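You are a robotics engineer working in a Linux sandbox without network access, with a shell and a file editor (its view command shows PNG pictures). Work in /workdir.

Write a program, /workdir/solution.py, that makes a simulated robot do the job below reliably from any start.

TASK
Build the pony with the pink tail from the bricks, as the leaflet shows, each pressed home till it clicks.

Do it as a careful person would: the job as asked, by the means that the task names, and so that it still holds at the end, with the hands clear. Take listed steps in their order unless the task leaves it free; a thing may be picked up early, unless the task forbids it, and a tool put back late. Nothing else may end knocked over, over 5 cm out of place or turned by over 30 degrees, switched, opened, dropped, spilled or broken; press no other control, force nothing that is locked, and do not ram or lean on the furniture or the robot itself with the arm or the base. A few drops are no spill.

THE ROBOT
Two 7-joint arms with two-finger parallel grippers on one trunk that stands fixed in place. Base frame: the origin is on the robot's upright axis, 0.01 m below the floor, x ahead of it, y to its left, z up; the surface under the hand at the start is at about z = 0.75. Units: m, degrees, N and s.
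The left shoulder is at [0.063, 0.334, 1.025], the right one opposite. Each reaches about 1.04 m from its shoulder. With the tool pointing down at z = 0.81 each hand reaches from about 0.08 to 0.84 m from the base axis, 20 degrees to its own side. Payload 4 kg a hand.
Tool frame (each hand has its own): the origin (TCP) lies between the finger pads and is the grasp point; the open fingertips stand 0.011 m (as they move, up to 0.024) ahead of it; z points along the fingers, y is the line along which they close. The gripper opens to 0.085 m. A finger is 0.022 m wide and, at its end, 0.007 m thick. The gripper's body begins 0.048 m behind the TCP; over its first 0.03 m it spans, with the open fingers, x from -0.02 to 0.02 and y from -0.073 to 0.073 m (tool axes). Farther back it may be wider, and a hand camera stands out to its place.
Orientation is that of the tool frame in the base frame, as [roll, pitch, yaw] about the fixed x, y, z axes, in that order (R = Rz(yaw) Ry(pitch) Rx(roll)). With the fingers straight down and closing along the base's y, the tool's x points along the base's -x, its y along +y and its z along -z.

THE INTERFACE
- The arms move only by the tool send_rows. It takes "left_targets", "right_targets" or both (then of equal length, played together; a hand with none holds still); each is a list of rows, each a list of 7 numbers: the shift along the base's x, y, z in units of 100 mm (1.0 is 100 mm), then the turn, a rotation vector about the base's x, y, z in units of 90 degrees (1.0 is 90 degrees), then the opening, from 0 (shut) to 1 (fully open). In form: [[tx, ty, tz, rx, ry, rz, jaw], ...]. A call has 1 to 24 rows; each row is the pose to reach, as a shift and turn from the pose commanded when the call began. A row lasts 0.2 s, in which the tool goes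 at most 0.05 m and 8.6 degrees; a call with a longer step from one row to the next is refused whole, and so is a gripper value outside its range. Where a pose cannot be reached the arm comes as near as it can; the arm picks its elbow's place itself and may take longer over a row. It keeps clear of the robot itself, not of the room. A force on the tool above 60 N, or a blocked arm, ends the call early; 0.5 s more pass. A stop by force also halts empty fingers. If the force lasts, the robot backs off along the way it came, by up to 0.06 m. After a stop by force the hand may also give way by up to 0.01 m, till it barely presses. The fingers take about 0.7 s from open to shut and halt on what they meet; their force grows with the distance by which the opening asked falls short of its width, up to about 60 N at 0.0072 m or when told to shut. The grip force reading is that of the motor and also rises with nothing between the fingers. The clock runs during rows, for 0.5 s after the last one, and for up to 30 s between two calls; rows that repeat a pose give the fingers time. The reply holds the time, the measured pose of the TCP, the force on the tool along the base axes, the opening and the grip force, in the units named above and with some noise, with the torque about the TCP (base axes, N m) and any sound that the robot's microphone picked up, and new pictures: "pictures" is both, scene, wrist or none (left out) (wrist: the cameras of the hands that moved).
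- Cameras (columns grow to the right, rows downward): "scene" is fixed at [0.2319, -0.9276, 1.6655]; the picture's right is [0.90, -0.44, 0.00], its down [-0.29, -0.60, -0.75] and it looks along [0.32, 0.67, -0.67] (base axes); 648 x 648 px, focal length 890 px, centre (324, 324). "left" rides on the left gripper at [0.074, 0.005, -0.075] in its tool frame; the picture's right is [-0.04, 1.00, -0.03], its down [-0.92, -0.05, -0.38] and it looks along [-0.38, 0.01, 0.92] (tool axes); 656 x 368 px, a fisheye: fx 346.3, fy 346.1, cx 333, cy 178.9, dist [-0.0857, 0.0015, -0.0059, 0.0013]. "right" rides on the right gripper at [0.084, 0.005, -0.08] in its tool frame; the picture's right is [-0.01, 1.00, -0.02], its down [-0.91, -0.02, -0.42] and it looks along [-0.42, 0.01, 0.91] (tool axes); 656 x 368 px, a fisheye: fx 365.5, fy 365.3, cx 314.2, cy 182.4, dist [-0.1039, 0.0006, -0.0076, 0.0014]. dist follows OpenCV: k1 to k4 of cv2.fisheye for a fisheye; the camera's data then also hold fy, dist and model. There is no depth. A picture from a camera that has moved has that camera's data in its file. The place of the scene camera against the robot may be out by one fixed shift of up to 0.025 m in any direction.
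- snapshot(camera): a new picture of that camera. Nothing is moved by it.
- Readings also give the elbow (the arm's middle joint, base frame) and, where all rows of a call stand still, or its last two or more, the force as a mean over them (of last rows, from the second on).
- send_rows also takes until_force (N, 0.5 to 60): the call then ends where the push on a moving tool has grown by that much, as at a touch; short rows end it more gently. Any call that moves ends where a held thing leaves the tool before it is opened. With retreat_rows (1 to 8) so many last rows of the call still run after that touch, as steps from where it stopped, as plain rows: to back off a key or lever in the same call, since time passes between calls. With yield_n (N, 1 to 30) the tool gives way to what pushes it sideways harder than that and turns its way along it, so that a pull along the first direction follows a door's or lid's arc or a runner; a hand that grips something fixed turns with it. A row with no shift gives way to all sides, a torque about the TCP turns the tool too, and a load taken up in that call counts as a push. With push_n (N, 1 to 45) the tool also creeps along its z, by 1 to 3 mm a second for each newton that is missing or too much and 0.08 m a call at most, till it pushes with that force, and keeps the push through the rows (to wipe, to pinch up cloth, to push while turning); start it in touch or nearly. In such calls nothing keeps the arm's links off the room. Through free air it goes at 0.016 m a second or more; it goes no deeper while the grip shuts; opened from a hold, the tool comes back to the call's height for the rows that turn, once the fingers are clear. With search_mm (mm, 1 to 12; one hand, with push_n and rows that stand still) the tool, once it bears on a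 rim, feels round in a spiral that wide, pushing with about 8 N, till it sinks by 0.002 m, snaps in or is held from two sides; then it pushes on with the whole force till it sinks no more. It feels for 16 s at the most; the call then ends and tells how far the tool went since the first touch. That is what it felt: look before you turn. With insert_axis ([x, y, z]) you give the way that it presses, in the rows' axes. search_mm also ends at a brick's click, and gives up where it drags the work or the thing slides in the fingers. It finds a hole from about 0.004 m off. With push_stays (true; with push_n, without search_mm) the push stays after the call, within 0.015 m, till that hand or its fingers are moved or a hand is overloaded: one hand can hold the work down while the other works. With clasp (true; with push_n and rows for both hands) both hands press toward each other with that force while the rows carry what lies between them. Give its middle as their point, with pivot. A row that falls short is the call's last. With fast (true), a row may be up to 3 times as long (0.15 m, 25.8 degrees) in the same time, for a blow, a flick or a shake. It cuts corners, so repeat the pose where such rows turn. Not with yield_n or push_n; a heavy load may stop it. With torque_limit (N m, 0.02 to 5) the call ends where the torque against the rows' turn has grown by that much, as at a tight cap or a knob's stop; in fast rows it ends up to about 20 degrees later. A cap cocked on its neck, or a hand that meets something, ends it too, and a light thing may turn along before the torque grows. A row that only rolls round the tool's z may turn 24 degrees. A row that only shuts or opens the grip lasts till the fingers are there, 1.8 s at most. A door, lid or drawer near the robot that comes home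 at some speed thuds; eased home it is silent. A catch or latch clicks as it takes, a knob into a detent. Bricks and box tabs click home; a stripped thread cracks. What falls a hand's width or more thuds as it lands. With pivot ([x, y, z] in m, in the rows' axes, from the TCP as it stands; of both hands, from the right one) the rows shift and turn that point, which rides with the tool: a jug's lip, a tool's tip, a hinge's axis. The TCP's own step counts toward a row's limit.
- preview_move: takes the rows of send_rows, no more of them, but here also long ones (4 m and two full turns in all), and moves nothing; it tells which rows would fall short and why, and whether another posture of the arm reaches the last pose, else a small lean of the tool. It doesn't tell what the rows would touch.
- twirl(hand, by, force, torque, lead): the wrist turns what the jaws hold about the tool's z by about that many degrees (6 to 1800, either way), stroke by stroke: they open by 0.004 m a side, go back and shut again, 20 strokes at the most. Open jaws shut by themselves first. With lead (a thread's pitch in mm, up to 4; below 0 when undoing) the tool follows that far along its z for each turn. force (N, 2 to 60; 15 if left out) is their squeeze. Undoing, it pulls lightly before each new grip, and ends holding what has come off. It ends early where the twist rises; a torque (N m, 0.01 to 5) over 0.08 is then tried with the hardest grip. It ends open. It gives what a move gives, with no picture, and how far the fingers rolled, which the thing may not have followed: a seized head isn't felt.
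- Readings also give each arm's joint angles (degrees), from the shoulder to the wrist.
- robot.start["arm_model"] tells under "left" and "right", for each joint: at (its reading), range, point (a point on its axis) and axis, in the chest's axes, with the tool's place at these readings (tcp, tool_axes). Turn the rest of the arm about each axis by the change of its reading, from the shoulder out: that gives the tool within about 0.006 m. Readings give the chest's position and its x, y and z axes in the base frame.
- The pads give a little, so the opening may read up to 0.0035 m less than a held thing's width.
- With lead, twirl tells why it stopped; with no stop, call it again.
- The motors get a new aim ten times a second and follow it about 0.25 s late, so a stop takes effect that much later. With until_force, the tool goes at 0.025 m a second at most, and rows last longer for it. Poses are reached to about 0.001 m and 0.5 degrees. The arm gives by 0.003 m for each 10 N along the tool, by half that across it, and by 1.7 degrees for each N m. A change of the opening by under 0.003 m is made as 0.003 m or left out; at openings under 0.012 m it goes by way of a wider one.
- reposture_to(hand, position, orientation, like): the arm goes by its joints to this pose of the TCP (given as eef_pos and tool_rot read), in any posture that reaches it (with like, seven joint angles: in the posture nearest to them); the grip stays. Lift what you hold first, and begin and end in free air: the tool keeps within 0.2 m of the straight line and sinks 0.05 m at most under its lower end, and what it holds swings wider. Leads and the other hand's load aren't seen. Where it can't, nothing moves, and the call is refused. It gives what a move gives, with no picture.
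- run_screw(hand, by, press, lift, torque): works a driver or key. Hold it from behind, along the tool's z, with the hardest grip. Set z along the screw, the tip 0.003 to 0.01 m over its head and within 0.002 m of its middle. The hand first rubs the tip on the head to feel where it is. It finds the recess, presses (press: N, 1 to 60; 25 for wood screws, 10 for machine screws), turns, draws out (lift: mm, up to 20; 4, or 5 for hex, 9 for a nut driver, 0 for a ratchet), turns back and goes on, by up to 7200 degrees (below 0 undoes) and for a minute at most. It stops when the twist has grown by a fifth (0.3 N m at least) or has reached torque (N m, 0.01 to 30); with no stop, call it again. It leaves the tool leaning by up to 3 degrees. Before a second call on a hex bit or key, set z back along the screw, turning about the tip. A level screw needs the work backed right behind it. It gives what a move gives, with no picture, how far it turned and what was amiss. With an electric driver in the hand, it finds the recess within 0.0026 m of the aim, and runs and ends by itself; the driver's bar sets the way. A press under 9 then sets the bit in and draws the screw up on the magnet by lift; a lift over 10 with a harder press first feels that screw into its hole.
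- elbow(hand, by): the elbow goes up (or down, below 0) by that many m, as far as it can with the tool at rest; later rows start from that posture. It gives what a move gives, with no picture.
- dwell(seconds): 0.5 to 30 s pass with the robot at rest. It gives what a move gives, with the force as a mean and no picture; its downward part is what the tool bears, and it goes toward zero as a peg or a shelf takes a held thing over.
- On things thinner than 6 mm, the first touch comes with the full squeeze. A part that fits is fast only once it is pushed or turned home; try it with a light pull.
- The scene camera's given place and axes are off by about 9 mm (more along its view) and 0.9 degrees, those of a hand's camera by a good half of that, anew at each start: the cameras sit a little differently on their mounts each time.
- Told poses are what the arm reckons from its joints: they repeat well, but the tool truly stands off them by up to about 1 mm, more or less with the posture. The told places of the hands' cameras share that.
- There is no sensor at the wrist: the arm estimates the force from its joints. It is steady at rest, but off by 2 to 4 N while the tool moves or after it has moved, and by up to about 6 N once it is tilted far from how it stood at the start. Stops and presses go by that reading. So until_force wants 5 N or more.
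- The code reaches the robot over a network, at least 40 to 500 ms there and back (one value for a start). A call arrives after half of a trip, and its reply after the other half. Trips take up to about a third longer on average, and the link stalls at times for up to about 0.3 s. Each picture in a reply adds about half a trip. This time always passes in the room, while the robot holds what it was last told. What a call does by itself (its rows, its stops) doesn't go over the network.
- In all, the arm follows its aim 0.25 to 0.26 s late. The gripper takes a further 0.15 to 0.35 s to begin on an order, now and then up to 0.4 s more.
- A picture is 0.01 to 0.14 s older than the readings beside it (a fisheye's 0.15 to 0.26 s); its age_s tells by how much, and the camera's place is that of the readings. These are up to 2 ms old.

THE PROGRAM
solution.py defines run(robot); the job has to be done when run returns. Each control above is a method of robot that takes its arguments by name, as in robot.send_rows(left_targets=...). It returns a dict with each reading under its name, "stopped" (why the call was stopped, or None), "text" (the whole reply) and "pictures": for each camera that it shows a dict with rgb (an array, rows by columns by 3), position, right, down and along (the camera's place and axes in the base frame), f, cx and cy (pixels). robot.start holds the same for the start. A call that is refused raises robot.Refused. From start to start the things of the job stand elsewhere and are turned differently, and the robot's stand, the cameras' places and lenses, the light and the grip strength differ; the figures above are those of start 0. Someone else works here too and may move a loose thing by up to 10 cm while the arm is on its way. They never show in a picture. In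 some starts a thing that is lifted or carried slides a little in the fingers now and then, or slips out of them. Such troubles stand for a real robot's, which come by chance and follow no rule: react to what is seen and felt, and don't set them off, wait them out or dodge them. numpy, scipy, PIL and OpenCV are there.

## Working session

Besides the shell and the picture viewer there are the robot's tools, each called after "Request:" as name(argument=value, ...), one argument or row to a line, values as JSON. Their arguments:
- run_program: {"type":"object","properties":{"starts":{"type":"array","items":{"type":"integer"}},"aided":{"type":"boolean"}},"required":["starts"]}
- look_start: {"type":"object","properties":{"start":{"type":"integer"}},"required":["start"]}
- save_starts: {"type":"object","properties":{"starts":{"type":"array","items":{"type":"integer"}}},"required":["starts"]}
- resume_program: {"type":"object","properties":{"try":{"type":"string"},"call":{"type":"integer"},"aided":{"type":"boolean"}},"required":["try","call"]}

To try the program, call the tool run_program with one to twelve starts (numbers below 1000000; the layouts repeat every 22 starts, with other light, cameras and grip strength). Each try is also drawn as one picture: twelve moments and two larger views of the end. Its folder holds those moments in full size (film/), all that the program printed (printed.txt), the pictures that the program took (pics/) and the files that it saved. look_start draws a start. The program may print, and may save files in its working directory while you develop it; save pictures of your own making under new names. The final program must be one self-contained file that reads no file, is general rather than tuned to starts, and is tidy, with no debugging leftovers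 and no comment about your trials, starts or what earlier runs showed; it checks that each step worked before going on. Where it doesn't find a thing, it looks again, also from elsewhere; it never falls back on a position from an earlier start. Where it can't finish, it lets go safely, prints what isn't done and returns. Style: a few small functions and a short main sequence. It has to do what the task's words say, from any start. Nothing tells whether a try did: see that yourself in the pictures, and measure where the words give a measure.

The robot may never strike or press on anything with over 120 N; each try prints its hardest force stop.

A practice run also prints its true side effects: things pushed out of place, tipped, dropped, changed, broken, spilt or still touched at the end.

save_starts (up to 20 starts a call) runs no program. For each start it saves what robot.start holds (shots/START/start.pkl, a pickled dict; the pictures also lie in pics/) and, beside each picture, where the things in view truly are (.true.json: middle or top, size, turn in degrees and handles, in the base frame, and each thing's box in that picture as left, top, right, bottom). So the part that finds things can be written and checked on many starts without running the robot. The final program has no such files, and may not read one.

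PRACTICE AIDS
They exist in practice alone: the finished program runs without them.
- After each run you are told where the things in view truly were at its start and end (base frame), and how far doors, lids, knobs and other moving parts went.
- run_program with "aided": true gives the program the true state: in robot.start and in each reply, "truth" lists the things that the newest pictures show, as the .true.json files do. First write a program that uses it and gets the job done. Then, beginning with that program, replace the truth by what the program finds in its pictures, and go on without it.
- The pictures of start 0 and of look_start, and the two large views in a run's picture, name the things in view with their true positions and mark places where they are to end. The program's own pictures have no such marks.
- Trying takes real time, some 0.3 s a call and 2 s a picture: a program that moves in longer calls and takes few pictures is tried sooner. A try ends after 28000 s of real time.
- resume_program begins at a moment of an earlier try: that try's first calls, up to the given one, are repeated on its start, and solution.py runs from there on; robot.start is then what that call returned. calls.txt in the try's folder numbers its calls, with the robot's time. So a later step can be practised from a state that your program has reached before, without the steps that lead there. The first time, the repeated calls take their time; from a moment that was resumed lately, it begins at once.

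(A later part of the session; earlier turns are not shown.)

```bash
cd /workdir && cat dev/p1.py
```

```text
"""Builds the brick pony on the green base plate, step by step as its leaflet shows.

Poses are 4 x 4 matrices in the robot's base frame. A piece's origin is the middle of its underside.
"""
from contextlib import suppress
from dataclasses import dataclass
from functools import lru_cache
from itertools import combinations, permutations, product

import cv2
import numpy as np
from numpy.linalg import inv, norm
from scipy.optimize import least_squares
from scipy.spatial.transform import Rotation

# ---------------------------------------------------------------- the kit

PITCH, BRICK, PLATE = 0.016, 0.0192, 0.0064
STUD_HEIGHT, STUD_RADIUS, DOT_RADIUS, TUBE_RADIUS = 0.0042, 0.0048, 0.0029, 0.0068
UP = np.array([0.0, 0.0, 1.0])


@dataclass(frozen=True)
class Shape:
    name: str
    cols: int
    rows: int
    height: float
    period: int  # degrees after which it looks the same again; 0 if it always does
    round: bool = False

    @property
    def half(self):
        return np.array([self.cols * PITCH - 0.0005, self.rows * PITCH - 0.0005, self.height]) / 2

    @property
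    def studs(self):
        cols = {"tile": [], "slope": [1]}.get(self.name, range(self.cols))
        return [np.array([i - (self.cols - 1) / 2, j - (self.rows - 1) / 2, 0]) * PITCH
                for i in cols for j in range(self.rows)]


BASE = Shape("base plate", 10, 6, PLATE, 180)
SQUARE = Shape("2x2 brick", 2, 2, BRICK, 90)
HEAD = Shape("2x3 brick", 3, 2, BRICK, 180)
BEAM = Shape("2x6 brick", 6, 2, BRICK, 180)
ROUND = Shape("round brick", 2, 2, BRICK, 90, round=True)
SLOPE = Shape("slope", 2, 2, BRICK, 360)
FLAT = Shape("plate", 2, 2, PLATE, 90)
TILE = Shape("tile", 2, 2, PLATE, 90)
PEG = Shape("1x1 round brick", 1, 1, BRICK, 0, round=True)

# Colour, shape, then the middle's column and row on the base and the level in plate heights.
# Columns run from tail to head, rows from the leaflet's lower side to its upper one.
PONY = [
    ("pink", ROUND, 1.5, 2.5, 0), ("purple", SQUARE, 3.5, 2.5, 0), ("purple", SQUARE, 7.5, 2.5, 0),
    ("pink", ROUND, 1.5, 2.5, 3), ("white", SQUARE, 3.5, 2.5, 3), ("white", SQUARE, 7.5, 2.5, 3),
    ("pink", SLOPE, 1.5, 2.5, 6), ("white", BEAM, 5.5, 2.5, 6),
    ("white", SLOPE, 3.5, 2.5, 9), ("teal", FLAT, 5.5, 2.5, 9), ("white", SQUARE, 7.5, 2.5, 9),
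    ("white", SQUARE, 7.5, 2.5, 12), ("yellow", TILE, 5.5, 2.5, 10),
    ("white", HEAD, 8, 2.5, 15),
    ("pink", SLOPE, 7.5, 2.5, 18),
]
# The two ears and the three flowers; which colour goes where is read from the leaflet.
PEG_PLACES = [(8, 3, 21), (8, 2, 21), (9, 5, 0), (5, 0, 0), (0, 0, 0)]
PEG_COLOURS = ("red", "red", "yellow", "yellow", "blue")
KIT = [part[:2] for part in PONY] + [(colour, PEG) for colour in PEG_COLOURS]


# ---------------------------------------------------------------- geometry

def pose(at=(0, 0, 0), yaw=0.0, pitch=0.0, roll=0.0):
    matrix = np.eye(4)
    matrix[:3, :3] = Rotation.from_euler("xyz", [roll, pitch, yaw], degrees=True).as_matrix()
    matrix[:3, 3] = at
    return matrix


def small_move(values):
    """The pose for a shift and a rotation vector."""
    matrix = pose(values[:3])
    matrix[:3, :3] = Rotation.from_rotvec(values[3:6]).as_matrix()
    return matrix


def shifted(matrix, by):
    return pose(by) @ matrix


def apply(matrix, points):
    return np.asarray(points) @ matrix[:3, :3].T + matrix[:3, 3]


def unit(vectors):
    return vectors / (norm(vectors, axis=-1, keepdims=True) + 1e-12)


def wrap(angle, period=360):
    return (angle + period / 2) % period - period / 2


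def yaw_of(matrix):
    return np.degrees(np.arctan2(matrix[1, 0], matrix[0, 0]))


def turn_between(start, end):
    return Rotation.from_matrix(end[:3, :3] @ start[:3, :3].T).as_rotvec(degrees=True)


def distance(a, b):
    return norm(a[:3, 3] - b[:3, 3])


def circle(count):
    angles = np.arange(count) * 2 * np.pi / count
    return np.column_stack([np.cos(angles), np.sin(angles), np.zeros(count)])


def lattice(low, high, step):
    """Points that fill a box, its corners among them."""
    return np.array(list(product(*(np.linspace(a, b, int((b - a) / step) + 2) for a, b in zip(low, high)))))


@lru_cache(maxsize=None)
def body_points(shape):
    """Points that stand for the shape when room is measured."""
    points = lattice(shape.half * [-1, -1, 0], shape.half * [1, 1, 2], 0.012)
    if shape.round:
        points = np.vstack([circle(12) * shape.half[0] + z * UP for z in np.linspace(0, shape.height, 3)])
    if shape is SLOPE:
        points[:, 2] = np.minimum(points[:, 2], BRICK + points[:, 0] * (BRICK - PLATE) / PITCH)
    return np.vstack([points, *(stud + (shape.height + STUD_HEIGHT) * UP for stud in shape.studs)])


def rests(shape):
    """The turns with which the shape can lie on a table: upright, upside down, and on its sides."""
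    sides = [pose(pitch=90) @ pose(yaw=side) for side in range(0, shape.period or 1, 30 if shape.round else 90)]
    return [pose(), pose(pitch=-141 if shape is SLOPE else 180), *sides]


@dataclass(eq=False)
class Piece:
    colour: str
    shape: Shape
    place: np.ndarray

    def __str__(self):
        return f"{self.colour} {self.shape.name}"

    def at(self, place):
        return Piece(self.colour, self.shape, place)

    @property
    def kind(self):
        return self.colour, self.shape

    @property
    def middle(self):
        return apply(self.place, self.shape.half[2] * UP)

    @property
    def points(self):
        return apply(self.place, body_points(self.shape))

    @property
    def foot(self):
        """The point under its middle that is level with its lowest one."""
        return np.array([*self.middle[:2], self.points[:, 2].min()])

    def set_on(self, spot, turn=0):
        return self.at(pose(spot, turn) @ shifted(self.place, -self.foot))

    def gap(self, points):
        """How far the points are from the box round the piece's body."""
        local = apply(inv(self.place), points) - self.shape.half[2] * UP
        return norm(np.maximum(np.abs(local) - self.shape.half, 0), axis=-1)


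# ---------------------------------------------------------------- edge models of the pieces

CREASE, RIM, HOLE = range(3)  # a sharp edge, a round side's outline, the edge of a dark hollow


def line_edge(a, b, normal, other, kind=CREASE):
    """Samples of an edge: place, tangent, the normals of both faces, kind and length."""
    length = norm(b - a)
    count = max(1, round(length / 0.002))
    return [[*(a + (b - a) * (i + 0.5) / count), *unit(b - a), *normal, *other, kind, length / count]
            for i in range(count)]


def circle_edge(centre, radius, normal, kind=CREASE):
    """Likewise for a circle; with a negative radius, the hollow lies outside it."""
    count = max(12, round(abs(radius) / 0.00032))
    return [[*(centre + radius * out), *np.cross(normal, out), *normal, *(normal if kind == HOLE else out),
             kind, 2 * np.pi * abs(radius) / count] for out in circle(count)]


def cylinder_edges(foot, radius, height):
    samples = circle_edge(foot + height * UP, radius, UP)
    ring = circle(72 if radius > STUD_RADIUS else 24)
    for i in range(0, len(ring), 2):
        start = foot + radius * ring[i]
        samples += line_edge(start, start + height * UP, ring[i - 1], ring[i + 1], RIM)
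    return samples


def block_edges(shape):
    (x, y, _), top = shape.half, shape.height
    left = [(0, top), (-x, PLATE)] if shape is SLOPE else [(-x, top)]
    corners = np.array([(u, 0, z) for u, z in [(-x, 0), (x, 0), (x, top), *left]])
    side = np.array([0.0, 1.0, 0.0])
    normals = unit(np.cross(side, np.roll(corners, -1, axis=0) - corners))
    samples = []
    for i, corner in enumerate(corners):
        samples += line_edge(corner - y * side, corner + y * side, normals[i - 1], normals[i])
        for out in (side, -side):
            samples += line_edge(corners[i - 1] + y * out, corner + y * out, normals[i - 1], out)
    return samples


def underside_edges(shape):
    rings = list(product((np.arange(1, shape.cols) - shape.cols / 2) * PITCH, (STUD_RADIUS, -TUBE_RADIUS)))
    if shape.round:
        rings = [(0, shape.half[0] - 0.0027)]
    return sum((circle_edge([x, 0, 0], radius, -UP, HOLE) for x, radius in rings), [])


@lru_cache(maxsize=None)
def edge_model(shape):
    if shape.round:
        radius = shape.half[0]
        samples = cylinder_edges(0 * UP, radius, shape.height) + circle_edge(0 * UP, radius, -UP)
    else:
        samples = block_edges(shape)
    for stud in shape.studs:
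        foot = stud + shape.height * UP
        samples += circle_edge(foot + STUD_HEIGHT * UP, DOT_RADIUS, UP, HOLE)
        samples += cylinder_edges(foot, STUD_RADIUS, STUD_HEIGHT)
    return np.array(samples + underside_edges(shape))


def visible_edges(shape, place, eye):
    """Points, tangents, lengths, and masks for holes and for stud sides, of the edges seen from eye."""
    model = edge_model(shape)
    sight = unit(apply(inv(place), eye) - model[:, :3])
    hole, stud = model[:, 12] == HOLE, model[:, 2] > shape.height + 1e-6
    first, second = (np.sum(sight * model[:, i:i + 3], axis=1) > 0.35 * hole for i in (6, 9))
    seen = np.where(model[:, 12] == RIM, first ^ second, first | second) & (~stud | (sight[:, 2] > -0.2))
    lengths = model[:, 13] * norm(np.cross(sight, model[:, 3:6]), axis=1) * np.where(stud & (sight[:, 2] < 0.5), 0.4, 1)
    parts = apply(place, model[:, :3]), model[:, 3:6] @ place[:3, :3].T, lengths, hole, stud & ~hole
    return [part[seen] for part in parts]


# ---------------------------------------------------------------- seeing

class View:
    """A hand camera's picture; mount corrects the camera's told place."""

    def __init__(self, picture, mount, bodies=()):
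        self.rgb = picture["rgb"]
        self.log = cv2.GaussianBlur(np.log(self.rgb.astype(np.float32) + 12), (0, 0), 0.6)
        self.focal = np.array([picture["f"], picture["fy"]])
        self.centre = np.array([picture["cx"], picture["cy"]])
        self.lens = [*picture["dist"][::-1], 1]
        self.told = np.eye(4)
        self.told[:3] = np.column_stack([picture[key] for key in ("right", "down", "along", "position")])
        self.pose = self.told @ mount
        self.hide(bodies)

    def hide(self, bodies):
        """From now on, leaves out the lens's dark corners and what these sets of points cover."""
        self.clear = np.zeros(self.rgb.shape[:2], np.uint8)
        cv2.circle(self.clear, self.centre.astype(int), int(0.46 * self.rgb.shape[1]), 1, -1)
        for points in filter(len, bodies):
            cv2.fillConvexPoly(self.clear, cv2.convexHull(self.project(points).astype(np.int32)), 0)
        self.clear = cv2.erode(self.clear, np.ones((7, 7)), borderValue=0)

    @property
    def eye(self):
        return self.pose[:3, 3]

    def project(self, points):
        local = (points - self.eye) @ self.pose[:3, :3]
        radius = np.hypot(local[..., 0], local[..., 1]) + 1e-12
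        angle = np.minimum(np.arctan2(radius, local[..., 2]), 1.3)
        scale = angle * np.polyval(self.lens, angle ** 2) / radius
        return local[..., :2] * scale[..., None] * self.focal + self.centre

    def rays(self, pixels):
        flat = (np.asarray(pixels) - self.centre) / self.focal
        angles = np.linspace(0, 1.3, 300)
        angle = np.interp(norm(flat, axis=-1), angles * np.polyval(self.lens, angles ** 2), angles)
        local = np.concatenate([unit(flat) * np.sin(angle)[..., None], np.cos(angle)[..., None]], axis=-1)
        return local @ self.pose[:3, :3].T

    def on_level(self, pixels, z):
        rays = self.rays(pixels)
        return self.eye + rays * ((z - self.eye[2]) / np.minimum(rays[..., 2:], -0.01))

    def shows(self, points):
        pixels = np.clip(self.project(points).astype(int), 0, np.array(self.clear.shape[::-1]) - 1)
        return self.clear[pixels[..., 1], pixels[..., 0]] > 0

    def sample(self, grid):
        """The picture's log colours at a two-dimensional array of points."""
        pixels = self.project(grid).astype(np.float32)
        return cv2.remap(self.log, pixels, None, cv2.INTER_CUBIC, borderMode=cv2.BORDER_REPLICATE)

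    def pixel_size(self, point):
        return norm(point - self.eye) / self.focal[0]


GAMMA = 1.5
FAINT = 0.03  # change of log brightness per pixel below which an edge hardly counts


def level_grid(centre, count, step):
    offsets = (np.arange(count) - (count - 1) / 2) * step
    return centre + np.dstack([*np.meshgrid(offsets, offsets), np.zeros((count, count))])


def search(view, shape, guesses, reach):
    """The guesses, each shifted along the table by up to reach to where it fits best, the likeliest first."""
    cell = 0.001
    centre = apply(guesses[0], shape.half[2] * UP)
    size, slack = int((norm(shape.half) + 0.016) / cell), int(reach / cell)
    grid = level_grid(centre, 2 * (2 * (size + slack) + 1), cell / 2)
    dy, dx = np.gradient(view.sample(grid), cell / 2 / view.pixel_size(centre), axis=(0, 1))
    xx, yy, xy = (np.mean(a * b, axis=2) for a, b in ((dx, dx), (dy, dy), (dx, dy)))
    power = xx + yy + FAINT ** 2
    field = np.dstack([(xx - yy) / power, 2 * xy / power, np.full_like(xx, -0.1)]) * view.shows(grid)[..., None]
    field = cv2.resize(cv2.GaussianBlur(field.astype(np.float32), (0, 0), 1), None, fx=0.5, fy=0.5)
    results = []
    for guess in guesses:
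        points, tangents, lengths, _, _ = visible_edges(shape, guess, view.eye)
        sight = points - view.eye
        flat = view.eye + sight * (centre[2] - view.eye[2]) / sight[:, 2:]
        x, y = np.clip(np.round((flat - centre)[:, :2] / cell).astype(int), -size, size).T + size
        nx, ny = unit(np.cross(sight, tangents)[:, :2]).T
        template = np.zeros((2 * size + 1, 2 * size + 1, 3), np.float32)
        np.add.at(template, (y, x), np.column_stack([nx * nx - ny * ny, 2 * nx * ny, nx ** 0]) * lengths[:, None])
        _, best, _, (x, y) = cv2.minMaxLoc(cv2.matchTemplate(field, template, cv2.TM_CCORR))
        results.append((best, shifted(guess, [(x - slack) * cell, (y - slack) * cell, 0])))
    return [place for _, place in sorted(results, key=lambda result: -result[0])]


def edge_offsets(view, points, across, holes, reach):
    """How far from each point, along across, the picture has its edge, and how clear that is."""
    steps = np.linspace(-reach, reach, 18)
    step = steps[1] - steps[0]
    light = np.exp(GAMMA * view.sample(points[:, None] + across[:, None] * steps[:, None]))
    slope = np.diff(light, axis=1) / light.mean(axis=(1, 2), keepdims=True) * view.pixel_size(points[0]) / step / GAMMA
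    strength = np.sqrt(np.mean(np.where(holes[:, None, None], np.maximum(slope, 0), slope) ** 2, axis=2))
    inner = strength[:, 1:-1]
    peaks = inner * ((inner > strength[:, :-2]) & (inner >= strength[:, 2:]))
    best, each = np.argmax(peaks * np.exp(-np.linspace(-0.8, 0.8, 15) ** 2), axis=1), np.arange(len(points))
    before, at, after = (strength[each, best + i] for i in range(3))
    fraction = 0.5 * (after - before) / np.maximum(2 * at - before - after, 1e-6)
    clarity = peaks[each, best] ** 2
    return (best - 7 + np.clip(fraction, -1, 1)) * step, clarity / (clarity + FAINT ** 2)


ON_TABLE = (0.01, 0.01, 0.0002, 1e-5, 1e-5, 0.2)  # how far a pose may be off: shifts (m), then turns (rad)
ON_ANY_LEVEL = (0.01, 0.01, 0.01, 1e-5, 1e-5, 0.2)
ASKEW = (0.01, 0.01, 0.0002, 0.03, 0.03, 0.2)
ANYHOW = (0.01, 0.01, 0.01, 0.1, 0.1, 0.2)


def refine(view, shape, place, play=ON_TABLE, heading=0.0):
    """Pulls the shape's edges onto those of the picture; play is given in axes turned to the heading."""
    axes = np.kron(np.eye(2), pose(yaw=heading)[:3, :3])
    moved, stiffness = np.zeros(6), axes @ np.diag(np.array(play) ** -2.0) @ axes.T
    pixel = view.pixel_size(place[:3, 3])
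    for reach, noise in zip((2.2, 2.2, 1.8, 1.5, 1.2, 1.2), (0.8, 0.5, 0.3, 0.2, 0.15, 0.15)):
        reach, noise = max(reach / 1000, 2 * pixel), max(noise / 1000, 0.4 * pixel)
        points, tangents, _, holes, stud_sides = visible_edges(shape, place, view.eye)
        across = unit(np.cross(points - view.eye, tangents))
        offsets, clarity = edge_offsets(view, points, across, holes, reach)
        clarity *= view.shows(points) * np.where(stud_sides, 0.1, 1)
        pivot = apply(place, shape.half[2] * UP)
        effect = np.hstack([across, np.cross(points - pivot, across)])
        move = np.zeros(6)
        for _ in range(4):
            weighted = effect.T * clarity / (noise ** 2 + (effect @ move - offsets) ** 2) / 10
            move = np.linalg.solve(weighted @ effect + stiffness, weighted @ offsets - stiffness @ moved)
        moved += move
        place = pose(pivot) @ small_move(move) @ pose(-pivot) @ place
    return place


def support(view, shape, place):
    """How well the picture shows the shape's edges there; 1 at most."""
    points, tangents, lengths, _, _ = visible_edges(shape, place, view.eye)
    across = unit(np.cross(points - view.eye, tangents))
    along = unit(np.cross(points - view.eye, across))
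    probes = np.stack([across, -across, along, -along], axis=1) * view.pixel_size(place[:3, 3]) / 2
    values = view.sample(points[:, None] + probes)
    over, beside = (np.mean((values[:, i] - values[:, i + 1]) ** 2, axis=1) for i in (0, 2))
    votes = (over - beside) / (over + beside + FAINT ** 2)
    lengths = lengths * view.shows(points)
    return votes @ lengths / (lengths.sum() + 0.005)


def fit(view, shape, guesses, reach, play=ON_TABLE):
    places = [refine(view, shape, place, play) for place in search(view, shape, guesses, reach)[:3]]
    return max(places, key=lambda place: support(view, shape, place))


TINTS = {"white": (-0.1, 0.03), "pink": (0.32, 0.25), "purple": (0.15, 0.65), "teal": (-1.0, 0.07),
         "yellow": (0.2, -1.0), "red": (0.75, 0.0), "blue": (-0.55, 0.65), "green": (-0.7, -0.45)}


def tint(log_rgb):
    """Colour without brightness: log of red and of blue over green."""
    return log_rgb[..., ::2] - log_rgb[..., 1:2]


def colour_doubts(tints):
    """For each colour, how much farther the tints are from it than from the nearest one."""
    gaps = {name: norm(tints - value, axis=-1) for name, value in TINTS.items()}
    return {name: gap - np.min(list(gaps.values()), axis=0) for name, gap in gaps.items()}


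def is_green(log_rgb):
    return np.all(tint(log_rgb) < [-0.27, -0.08], axis=-1)


def outlines(mask, least):
    found = cv2.findContours(mask.astype(np.uint8), cv2.RETR_EXTERNAL, cv2.CHAIN_APPROX_NONE)[0]
    return sorted((c[:, 0] for c in found if cv2.contourArea(c) >= least), key=cv2.contourArea, reverse=True)


# ---------------------------------------------------------------- finding the base plate

def base_guesses(view, table):
    """Rough poses for green patches, or pairs of them, of the base plate's size; table is its foot's rough height."""
    patches = outlines(is_green(cv2.GaussianBlur(view.log, (0, 0), 1)), 1500)[:3]
    for outline in patches + [np.vstack(pair) for pair in combinations(patches, 2)]:
        rim = view.on_level(outline, table + PLATE)
        (x, y), sides, yaw = cv2.minAreaRect(rim[:, :2].astype(np.float32))
        scale = 2 * BASE.half[:2].sum() / sum(sides)
        if 0.75 < scale < 1.25:
            middle = view.eye + scale * ([x, y, table + PLATE] - view.eye) - PLATE * UP
            yield pose(middle, yaw + 90 * (sides[0] < sides[1]))


def fit_base(view, guess, play):
    """The base plate's pose near the guess, or None where its studs or its outline don't bear it out."""
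    guesses = [guess @ pose(yaw=turn) for turn in np.linspace(-4.5, 4.5, 7)]
    place = refine(view, BASE, fit(view, BASE, guesses, 0.007, np.minimum(play, ON_ANY_LEVEL)), play)
    grid = level_grid(PLATE * UP, 28, PITCH / 2)
    green, seen = is_green(view.sample(apply(place, grid))), view.shows(apply(place, grid))
    wrong = [np.sum(seen & (green != np.all(np.abs(grid[..., :2] - slip) < BASE.half[:2], axis=2)))
             for slip in [(0, 0), *circle(4)[:, :2] * PITCH]]
    return place if wrong[0] < min(wrong[1:]) + 5 and support(view, BASE, place) > 0.35 else None


def solve_mount(sightings):
    """From pairs of told camera pose and seen base pose: mount correction, base pose, worst misfit (m)."""
    def misfits(values):
        mount, base = small_move(values), pose(values[6:9], values[9])
        seen = [told @ mount @ inv(told) @ place for told, place in sightings]
        return np.array([[*(place - base)[:3, 3], *turn_between(base, place) * 0.0015] for place in seen])

    def residuals(values):
        return np.concatenate([misfits(values).ravel() / 0.0002, values[:3] / 0.005, values[3:6] / 0.008])

    last = sightings[-1][1]
    values = least_squares(residuals, [0] * 6 + [*last[:3, 3], yaw_of(last)], x_scale="jac", loss="soft_l1").x
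    return small_move(values), pose(values[6:9], values[9]), np.abs(misfits(values)).max()


# ---------------------------------------------------------------- finding the loose pieces

SPOT_HEIGHT = 0.012  # over the surface, of the places at which pieces are looked for
UPRIGHT, FALLEN, PERCHED, LEANING = range(4)  # the poses that a search takes in, the commonest first


def likeness(view, piece):
    """Support for the piece by its edges, less the doubt about its colour."""
    rings = apply(piece.place, piece.shape.half[2] * UP + circle(16) * piece.shape.half[1] * [[[0.3]], [[0.55]]])
    doubts = colour_doubts(np.median(tint(view.sample(rings)), axis=(0, 1)))
    return support(view, piece.shape, piece.place) - doubts[piece.colour]


def merit(view, piece):
    """Like likeness, but favours the piece that explains more edges."""
    return (likeness(view, piece) - 0.35) * visible_edges(piece.shape, piece.place, view.eye)[2].sum()


def busy_spots(view, table):
    """Places just over the table round which the picture has edges in all directions."""
    grid = level_grid(np.array([*view.eye[:2], table + SPOT_HEIGHT]), 440, 0.001)
    dy, dx = np.gradient(view.sample(grid), axis=(0, 1))
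    xx, yy, xy = (np.mean(a * b, axis=2) for a, b in ((dx, dx), (dy, dy), (dx, dy)))
    weight = view.shows(grid) / (xx + yy + 0.08 ** 2)
    xx, yy, xy = (cv2.GaussianBlur(part * weight, (0, 0), 11) for part in (xx, yy, xy))
    busy = xx + yy - np.hypot(xx - yy, 2 * xy)
    return grid[(busy == cv2.dilate(busy, np.ones((15, 15)))) & (busy > 0.03)]


def spots_on_table(views, known):
    """Pairs of a view and a busy spot in it, clear of the known pieces; the first of these is the base plate."""
    return [(view, spot) for view in views for spot in busy_spots(view, known[0].foot[2])
            if spot[0] > 0.42 and abs(spot[1]) < 0.55 and all(piece.gap(spot) > 0.006 for piece in known)]


def spots_by_pieces(views, known, colour):
    """Likewise for the places on and beside the known pieces that have the colour in all views that show them."""
    grids = [(piece, level_grid(np.array([*piece.middle[:2], floor + SPOT_HEIGHT]), 27, 0.008))
             for piece in known for floor in (known[0].foot[2], piece.points[:, 2].max() - 0.001)]
    spots = np.vstack([grid[piece.gap(grid) < 0.02] for piece, grid in grids])
    shown, wrong = [], 0
    for view in views:
        sights = spots + unit(view.eye - spots) * np.arange(0, 0.15, 0.005)[:, None, None]
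        shown.append(view.shows(spots) & np.all([piece.gap(sights) > 0.003 for piece in known], axis=(0, 1)))
        wrong |= shown[-1] & (colour_doubts(tint(view.sample(spots[None] - 0.006 * UP)[0]))[colour] > 0.15)
    return [(view, spot) for view, mask in zip(views, shown) for spot in spots[mask & (wrong == 0)]]


def nearest_pairs(pairs):
    """Keeps, for each spot, the two views that have it most squarely below them."""
    chosen = []
    for view, spot in sorted(pairs, key=lambda pair: norm(pair[0].eye - pair[1])):
        if view.shows(spot + circle(8) * 0.025).all() and sum(norm(spot - other) < 0.02 for _, other in chosen) < 2:
            chosen.append((view, spot))
    return chosen


def fit_at(view, piece, foot, play=ON_TABLE):
    """The best fit near the foot for a piece that lies on the same face as this one."""
    shape = piece.shape
    yaws = range(0, (shape.period or 1) if abs(piece.place[2, 2]) > 0.9 else 360, 6 if shape is BEAM else 15)
    return piece.at(fit(view, shape, [piece.set_on(foot, yaw).place for yaw in yaws], max(shape.half[0], 0.012), play))


def sightings(pairs, colour, shape, effort):
    """Pairs of a view and a piece of that kind that it may show, for pairs of a view and a spot."""
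    turns = {UPRIGHT: [pose()], LEANING: [pose(pitch=tilt) for tilt in (30, 60, 120, 150)]}.get(effort, rests(shape))
    play = ASKEW if effort > FALLEN else ON_TABLE
    for (view, spot), turn in product(pairs, turns):
        if np.median(colour_doubts(tint(view.sample(spot - 0.004 * UP + circle(8)[None] * 0.005)))[colour]) < 0.2:
            yield view, fit_at(view, Piece(colour, shape, turn), spot - SPOT_HEIGHT * UP, play)


def witnesses(views, piece):
    """The three near views that bear the piece out best, each with the piece as fitted to it."""
    near = sorted((view for view in views if view.shows(piece.points).all()), key=lambda view: norm(view.eye - piece.middle))
    pairs = [(view, piece.at(refine(view, piece.shape, piece.place))) for view in near[:5]]
    pairs = [(view, seen if distance(seen.place, piece.place) < 0.004 else piece) for view, seen in pairs]
    return sorted(pairs, key=lambda pair: -likeness(*pair))[:3]


def overlap(piece, other):
    return any(b.gap(0.4 * a.middle + 0.6 * a.points).min() == 0 for a, b in permutations([piece, other]))


def find_pieces(views, wanted, known, effort):
    """Those of the wanted kinds of pieces on which several pictures agree, clear of the known pieces."""
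    rated, apart = [], spots_on_table(views, known)
    for colour, shape in dict.fromkeys(wanted):
        pairs = nearest_pairs(apart) + nearest_pairs(spots_by_pieces(views, known, colour) if effort > FALLEN else [])
        for view, piece in sightings(pairs, colour, shape, effort):
            if likeness(view, piece) > 0.4 and not any(overlap(piece, other) for other in known):
                best = witnesses(views, piece)
                if len(best) > 1 and np.mean([likeness(*pair) for pair in best]) > 0.43:
                    rated.append((np.mean([merit(*pair) for pair in best]), piece))
    found, wanted = [], list(wanted)
    for _, piece in sorted(rated, key=lambda entry: -entry[0]):
        if piece.kind in wanted and not any(overlap(piece, other) for other in found):
            found.append(piece)
            wanted.remove(piece.kind)
    return found


# ---------------------------------------------------------------- reading the leaflet

PANEL_HEIGHTS = np.array([[0.021], [0.021], [0.068], [0.068]])  # of the corners of its picture from above


def corner_rays(view, outline):
    """Rays to the corners of the four-sided figure round an outline, from the lower left one anticlockwise."""
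    local = view.rays(outline) @ view.pose[:3, :3]
    hull = cv2.convexHull((1000 * local[:, :2] / local[:, 2:]).astype(np.float32))
    corners = cv2.approxPolyN(hull, 4).reshape(-1, 2) / 1000
    right, down = (corners - corners.mean(axis=0)).T
    return np.insert(corners[np.argsort(np.arctan2(-down, right))], 2, 1, axis=1) @ view.pose[:3, :3].T


def panels(view, table):
    """The leaflet's picture from above, if it shows: its size in pixels, its corners, its colours stud by stud."""
    for outline in outlines(is_green(view.log) | (norm(tint(view.log) - TINTS["white"], axis=2) > 0.4), 1200):
        rays = corner_rays(view, outline)
        weights = np.linalg.lstsq(np.column_stack([-rays[0], rays[1], rays[3]]), rays[2])[0]
        origin, right, top = rays[[0, 1, 3]] * weights[:, None]
        across, up = np.meshgrid((np.arange(50) + 0.5) / 50, (np.arange(30) + 0.5) / 30)
        flat = view.sample(view.eye + origin + across[..., None] * (right - origin) + up[..., None] * (top - origin))
        cells = tint(cv2.blur(flat, (3, 3))[2::5, 2::5])
        doubts = colour_doubts(cells - cells[2:4, 3:5].mean(axis=(0, 1)) + TINTS["white"])
        pony = [doubts["pink"][2:4, 1:3], doubts["yellow"][2:4, 5:7], doubts["green"][[1, 4]]]
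        if max(part.mean() for part in pony) < 0.1:
            corners = view.eye + rays * (table + PANEL_HEIGHTS - view.eye[2]) / rays[:, 2:]
            yield cv2.contourArea(outline), corners, doubts


def peg_colours(found):
    """The colours for PEG_PLACES that fit the sightings of the picture from above best."""
    def doubt(colours):
        return sum(size * doubts[colour][row, col]
                   for size, _, doubts in found for colour, (col, row, _) in zip(colours, PEG_PLACES))
    return min(permutations(PEG_COLOURS), key=doubt)


def leaflet_points(corners):
    """Points on the leaflet, which stands like a tent, from the corners of the picture at its lower right."""
    along = corners[1] + corners[2] - corners[0] - corners[3]
    foot = pose(corners[1] - PANEL_HEIGHTS[1] * UP, np.degrees(np.arctan2(along[1], along[0]))) @ pose([0, -0.012, 0])
    sheet = lattice([-0.41, 0, 0], [0.015, 0.3, 0], 0.015)[::2]
    back = sheet[(sheet[:, 0] < -0.4) | (sheet[:, 0] > 0.01)]
    return np.vstack([apply(foot @ pose(roll=60), sheet), apply(foot @ pose([0, 0.2, 0], roll=100), back)])
```

```bash
cd /workdir && cat dev/p2.py
```

```text
# ---------------------------------------------------------------- the hands

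FULL_OPENING = 0.085
REACH, EASY_REACH = 0.725, 0.71  # from shoulder to wrist, with the elbow still a little bent
HAND_LENGTH, PAD = 0.309, 0.011  # wrist to TCP, and half a finger's width
LEANS = (-10, 0, 10, 18, 26, 34, 42, 50, 58)
TIPPING_LEANS = (-30, 60)
EASY_POSTURE = [-15, 10, 0, 110, 0, 38, 0]


class Trouble(Exception):
    """A step didn't work out."""


def tool(at, heading, tilt):
    """The hand pointing down, then tilted to point toward the heading, with its camera on top."""
    return pose(at, heading, -tilt, 180)


def tilt_of(hand):
    return np.degrees(np.arctan2(hand[2, 0], -hand[2, 2]))


def fingertip(opening):
    return np.sqrt(0.0571 ** 2 - (opening / 2 - 0.0049) ** 2) - 0.0328


@lru_cache
def hand_boxes(opening):
    """Lower and upper corners of boxes round the hand's +y half, the finger's parts first."""
    inner, tip = opening / 2 + 0.002, fingertip(opening)
    return np.array([
        [(-PAD, inner, tip - 0.018), (PAD, inner + 0.009, tip)],
        [(-0.013, inner, tip - 0.036), (0.013, inner + 0.02, tip - 0.018)],
        [(-0.021, inner, -0.048), (0.021, inner + 0.034, tip - 0.036)],
        [(-0.021, 0, -0.078), (0.021, 0.068, -0.03)],
        [(-0.04, 0, -0.11), (0.04, 0.068, -0.075)],
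        [(-0.065, 0, -0.125), (0.04, 0.027, -0.083)],
        [(0.04, 0, -0.125), (0.106, 0.02, -0.075)],
        [(0.04, 0, -0.178), (0.087, 0.048, -0.135)],
        [(-0.046, 0, -0.36), (0.046, 0.046, -0.11)]])


def room(hand, opening, points):
    """The least distance between the hand and the points."""
    local = apply(inv(hand), points)
    local[:, 1] = np.abs(local[:, 1])
    local = local[np.all((local > [-0.1, -1, -0.4]) & (local < [0.14, 0.11, 0.06]), axis=1), None]
    low, high = np.moveaxis(hand_boxes(opening), 1, 0)
    return norm(np.maximum(np.maximum(low - local, local - high), 0), axis=2).min(initial=0.035)


class Arm:
    def __init__(self, robot, name):
        self.robot, self.name = robot, name
        self.side = 1 if name == "left" else -1
        self.shoulder = np.array([0.063, 0.334 * self.side, 1.025])
        self.home = tool([0.5, 0.45 * self.side, 1.0], 0, 22)
        self.mount = np.eye(4)
        self.opening = FULL_OPENING
        self.held = None  # the piece in the fingers, with its pose in the tool frame
        self.clicks = 0  # less the pops of pieces that came off again
        self.snags = []  # poses that it failed to get to
        self.read(robot.start)
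        self.aim = self.pose

    def read(self, reply):
        self.pose = pose(reply[f"{self.name}_eef_pos"], *reply[f"{self.name}_tool_rot"][::-1])
        self.width = reply[f"{self.name}_grip_width"]
        self.load = reply[f"{self.name}_contact_force"][2]
        heard = reply.get("heard") or ""
        self.clicks += heard.count("click") - heard.count("pop")
        return reply

    def heading(self, hand):
        """Where the hand is turned to, within the range that the wrist can wind through."""
        return wrap(np.degrees(np.arctan2(hand[0, 1], -hand[1, 1])) + 45 * self.side) - 45 * self.side

    def to_wrist(self, hand):
        return apply(hand, -HAND_LENGTH * UP) - self.shoulder

    def strain(self, hand):
        """A cost for bringing the hand there; infinite out of the arm's reach."""
        wrist = self.to_wrist(hand)
        twist = self.side * (self.heading(hand) - np.degrees(np.arctan2(wrist[1], wrist[0])))
        outward = hand[:2, 2] @ unit(wrist[:2])
        bent_back = outward < 1.6 * norm(wrist) - 1.45
        if not 0.3 < norm(wrist) < REACH or not -150 < twist < 115 or bent_back or self.side * hand[1, 3] < -0.3:
            return np.inf
        snags = sum(distance(hand, snag) < 0.02 and norm(turn_between(hand, snag)) < 20 for snag in self.snags)
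        return (max(0, norm(wrist) - 0.64) / 0.04) ** 2 + (twist / 100) ** 4 + 30 * max(0, outward - 0.7) + 2 * snags

    def within_reach(self, hand, reach=EASY_REACH):
        wrist = self.to_wrist(hand)
        return shifted(hand, unit(wrist * [1, 1, 0]) * min(0, reach - norm(wrist)))

    def steps(self, start, end, step):
        """Poses from start to end, drawn in where the hand's turning would stretch the arm."""
        shift, spin = (end - start)[:3, 3], self.heading(end) - self.heading(start)
        lean = turn_between(start, pose(yaw=-spin) @ end)
        count = int(max(norm(shift) / step, np.hypot(norm(lean), spin) / 7.5)) + 1
        reach = max(EASY_REACH, norm(self.to_wrist(start)), norm(self.to_wrist(end)))
        for part in np.arange(1, count + 1) / count:
            turned = small_move([0, 0, 0, *np.radians(lean) * part]) @ shifted(start, -start[:3, 3])
            yield self.within_reach(pose(start[:3, 3] + shift * part, spin * part) @ turned, reach)

    def path(self, goals, step):
        return [hand for start, end in zip([self.aim, *goals], goals) for hand in self.steps(start, end, step)]

    def send(self, hands, **options):
        rows = [[*(hand - self.aim)[:3, 3] * 10, *turn_between(self.aim, hand) / 90, self.opening / FULL_OPENING]
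                for hand in hands]
        try:
            reply = self.read(self.robot.send_rows(**{f"{self.name}_targets": np.array(rows).tolist()}, **options))
        except self.robot.Refused as refusal:
            raise Trouble(f"a move was refused ({refusal})") from None
        self.aim = self.pose if reply["stopped"] else hands[-1]
        if self.held and self.width < 0.004:
            lost, self.held = self.held, None
            raise Trouble(f"the {lost} slipped out of the fingers")
        return reply

    def move(self, *goals, step=0.035, **options):
        """Goes straight from goal to goal, and checks that the hand keeps up."""
        path = self.path(goals, step)
        for part in (path[first:first + 22] for first in range(0, len(path), 22)):
            stopped = self.send(part, **options)["stopped"]
            if stopped and "left the tool" in stopped and not self.held:
                return self.move(*goals, step=step, **options)
            if distance(self.pose, part[-1]) > 0.005 or norm(turn_between(self.pose, part[-1])) > 3:
                self.aim = self.pose
                self.snags.append(goals[-1])
                raise Trouble(f"the {self.name} hand didn't get to its goal")

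    def set_opening(self, opening):
        self.opening = opening
        self.send([self.aim] * 3)

    def press(self, force, probe=np.inf):
        """Bears down till a click or that force, then eases off; returns how far the hand sank.

        Only what gives is pressed harder than with the probe force. The arm yields mostly at its shoulder,
        so the aim swings about the shoulder to keep the hand level.
        """
        start, top, sunk = self.aim, self.pose[2, 3], 0
        out = (start[:3, 3] - self.shoulder) * [1, 1, 0]
        swing = pose(self.shoulder) @ small_move([0, 0, 0, *np.cross(UP, out) * 0.004 / (out @ out)]) @ pose(-self.shoulder)
        for _ in range(12):
            limit = min(force, probe * (1 + (sunk > 0.00015) + (sunk > 0.0007)))
            if self.clicks > 0 or self.load > limit or sunk > 0.006:
                break
            level = small_move([0, 0, 0, *np.radians(turn_between(self.pose, start)) @ self.aim[:3, :3] / 2])
            if self.send([swing @ self.aim @ level] * 2)["stopped"]:
                return sunk
            sunk = max(sunk, top - self.pose[2, 3])
        self.send(self.path([shifted(start, (self.pose - start)[:3, 3])], 0.004))
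        return sunk

    def go_home(self):
        """Swings the arm, in free air, into its easy posture, if need be by way of a straight wrist."""
        angles = Rotation.from_matrix(self.home[:3, :3]).as_euler("xyz", degrees=True)
        for tilt in (45, 65, 22):
            try:
                self.read(self.robot.reposture_to(hand=self.name, position=self.home[:3, 3].tolist(),
                                                  orientation=angles.tolist(), like=EASY_POSTURE))
                self.aim = self.home if distance(self.pose, self.home) < 0.003 else self.pose
                return
            except self.robot.Refused:
                self.move(tool(self.home[:3, 3] + [0.05, 0, 0.1], 0, tilt))

    def look(self, hidden=()):
        return View(self.send([self.aim] * 2, pictures="wrist")["pictures"][self.name], self.mount, hidden)

    def aimed_at(self, point, heading, tilt, away):
        """The hand's pose from which its camera has the point straight ahead, that far away."""
        return tool(point, heading, tilt) @ pose([0.38 * away - 0.08, 0, 0.078 - 0.925 * away])

    def bodies(self):
        """Sets of points for the fingers' parts and for what they hold."""
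        parts = [lattice(*box, 1) * [1, sign, 1] for box in hand_boxes(self.width)[:3] for sign in (1, -1)]
        return [apply(self.pose, points) for points in parts + ([self.held.points] if self.held else [])]


# ---------------------------------------------------------------- choosing grips

@dataclass
class Hold:
    """An arm's grip on a piece at some place."""
    cost: float
    arm: Arm
    kind: object
    piece: Piece
    grip: np.ndarray  # the tool's pose in the piece's frame
    width: float
    back: np.ndarray  # the way by which the hand comes and goes

    @property
    def hand(self):
        return self.piece.place @ self.grip

    @property
    def hover(self):
        return shifted(self.hand, self.back)


def upright_grip(shape, turn, lean):
    """The grip and its width, with the pads low on the piece but clear of studs below, and bearing on its middle."""
    width = 2 * shape.half[1 if turn % 180 == 0 else 0]
    clear, top = (0.0065 if shape.height == BRICK else 0.0008), shape.height
    if shape is SLOPE and turn % 180:
        clear, top = 0.0008, PLATE
    pad = apply(tool([0, 0, 0], 0, lean), lattice([-PAD, 0, -0.03], [PAD, 0, 0], 0.001))
    rise = clear - pad[:, 2].min()
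    ahead = min(-pad[pad[:, 2] + rise < top, 0].mean(), PITCH - 0.0013 - pad[:, 0].max())
    return pose(yaw=turn) @ tool([ahead, 0, rise], 0, lean) @ pose(-fingertip(width) * UP), width


@lru_cache(maxsize=None)
def grips(shape, firm=False):
    """Kind, tool pose, width and cost of the grips on a shape; grips of one kind differ only by its symmetry."""
    turns = range(0, 360, 15 if shape is PEG else 180 if shape is BEAM or (shape is SLOPE and firm) else 90)
    return [((turn % (shape.period or 1), lean), *upright_grip(shape, turn, lean), 5 * (shape is SLOPE and turn % 180 > 0))
            for turn in turns for lean in LEANS]


def touches(shape):
    """Like grips, for the shut fingers' lower edge on top of the piece."""
    top = shape.height * UP + (np.mean(shape.studs, axis=0) * 0.75 + STUD_HEIGHT * UP if shape.studs else 0)
    return [("touch", tool(top, turn, lean) @ pose([PAD * np.sign(lean), 0, -fingertip(0)]), 0, 0)
            for turn in range(0, 360, 90) for lean in LEANS]


def pinch(piece, floor, heading, lean):
    """The grip and its width for a piece that lies anyhow, with the fingertips just over the floor."""
    points = apply(pose(yaw=-heading), piece.points)
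    (length, width, height), (x, y, _) = np.ptp(points, axis=0), (points.min(axis=0) + points.max(axis=0)) / 2
    ahead, _, rise = np.abs(tool([0, 0, 0], 0, lean)[:3, 0]) * PAD
    tip = [x + np.sign(lean) * (min(length / 2 + 0.002, 0.015) - ahead), y, floor + max(0.001, height / 2 - 0.016) + rise]
    return inv(piece.place) @ pose(yaw=heading) @ tool(tip, 0, lean) @ pose(-fingertip(PITCH) * UP), width


def endwise(grip):
    """Whether a pad bears on the piece's hollow underside, where it wedges if it squeezes hard."""
    return abs(grip[2, 1]) > 0.75


def pinches(piece, floor):
    """Like grips, for pinches from all sides; the narrow ones cost least."""
    options = [pinch(piece, floor, heading, lean) for heading in range(0, 360, 15) for lean in LEANS]
    least = min(width for _, width in options)
    return [("pinch", grip, width, 15 + 300 * (width - least) + 10 * endwise(grip))
            for grip, width in options if width < 0.06]


def tipping_grips(piece, floor):
    """Like grips, for those from which the hand's swing to its other tipping lean turns the studs up most."""
    x, y, _ = min(piece.place[:3, :3].T, key=lambda axis: abs(axis[2]))
    options = []
    for heading, (lean, other) in product(np.degrees(np.arctan2(y, x)) + [0, 90, 180, 270], permutations(TIPPING_LEANS)):
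        grip, width = pinch(piece, floor, heading, lean)
        if width < 0.06:
            options.append(((tool([0, 0, 0], 0, other) @ inv(grip))[2, 2], grip, width))
    best = max(option[0] for option in options)
    return [("tip", grip, width, 0) for upright, grip, width in options if upright > best - 0.4]


def holds(arms, piece, choices, obstacles, spare=0.014, from_above=False):
    """The cheapest hold on the piece for each arm and kind of grip, with room to open the fingers by spare."""
    best = {}
    obstacles = obstacles[norm(obstacles - piece.middle, axis=1) < 0.35]
    for arm, (kind, grip, width, cost) in product(arms, choices):
        hand = piece.place @ grip
        back = 0.035 * UP if from_above else -0.065 * hand[:3, 2]
        way = [hand] + [shifted(hand, 0.01 * UP + part * back) for part in (0, 0.5, 1)]
        cost += max(map(arm.strain, way)) + ((tilt_of(hand) - 20) / 22) ** 2
        if cost < (best[arm, kind].cost if (arm, kind) in best else np.inf):
            least = min(room(spot, width + spare, obstacles) for spot in way)
            scrapes = room(hand, width - 0.004, obstacles) < 0.001
            cost += 0.01 / (least + 0.0001) + 10 * scrapes
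            if least > 0.001 and ((arm, kind) not in best or cost < best[arm, kind].cost):
                best[arm, kind] = Hold(cost, arm, kind, piece, grip, width, 0.01 * UP + back)
    return best


def cheapest(options):
    return min(options, key=lambda hold: hold.cost, default=None)


def cheapest_move(starts, ends):
    """Cost, first hold and last hold of the best move that keeps one grip throughout."""
    moves = [(starts[key].cost + ends[key].cost, starts[key], ends[key]) for key in starts if key in ends]
    return min(moves, key=lambda move: move[0], default=(np.inf, None, None))
```

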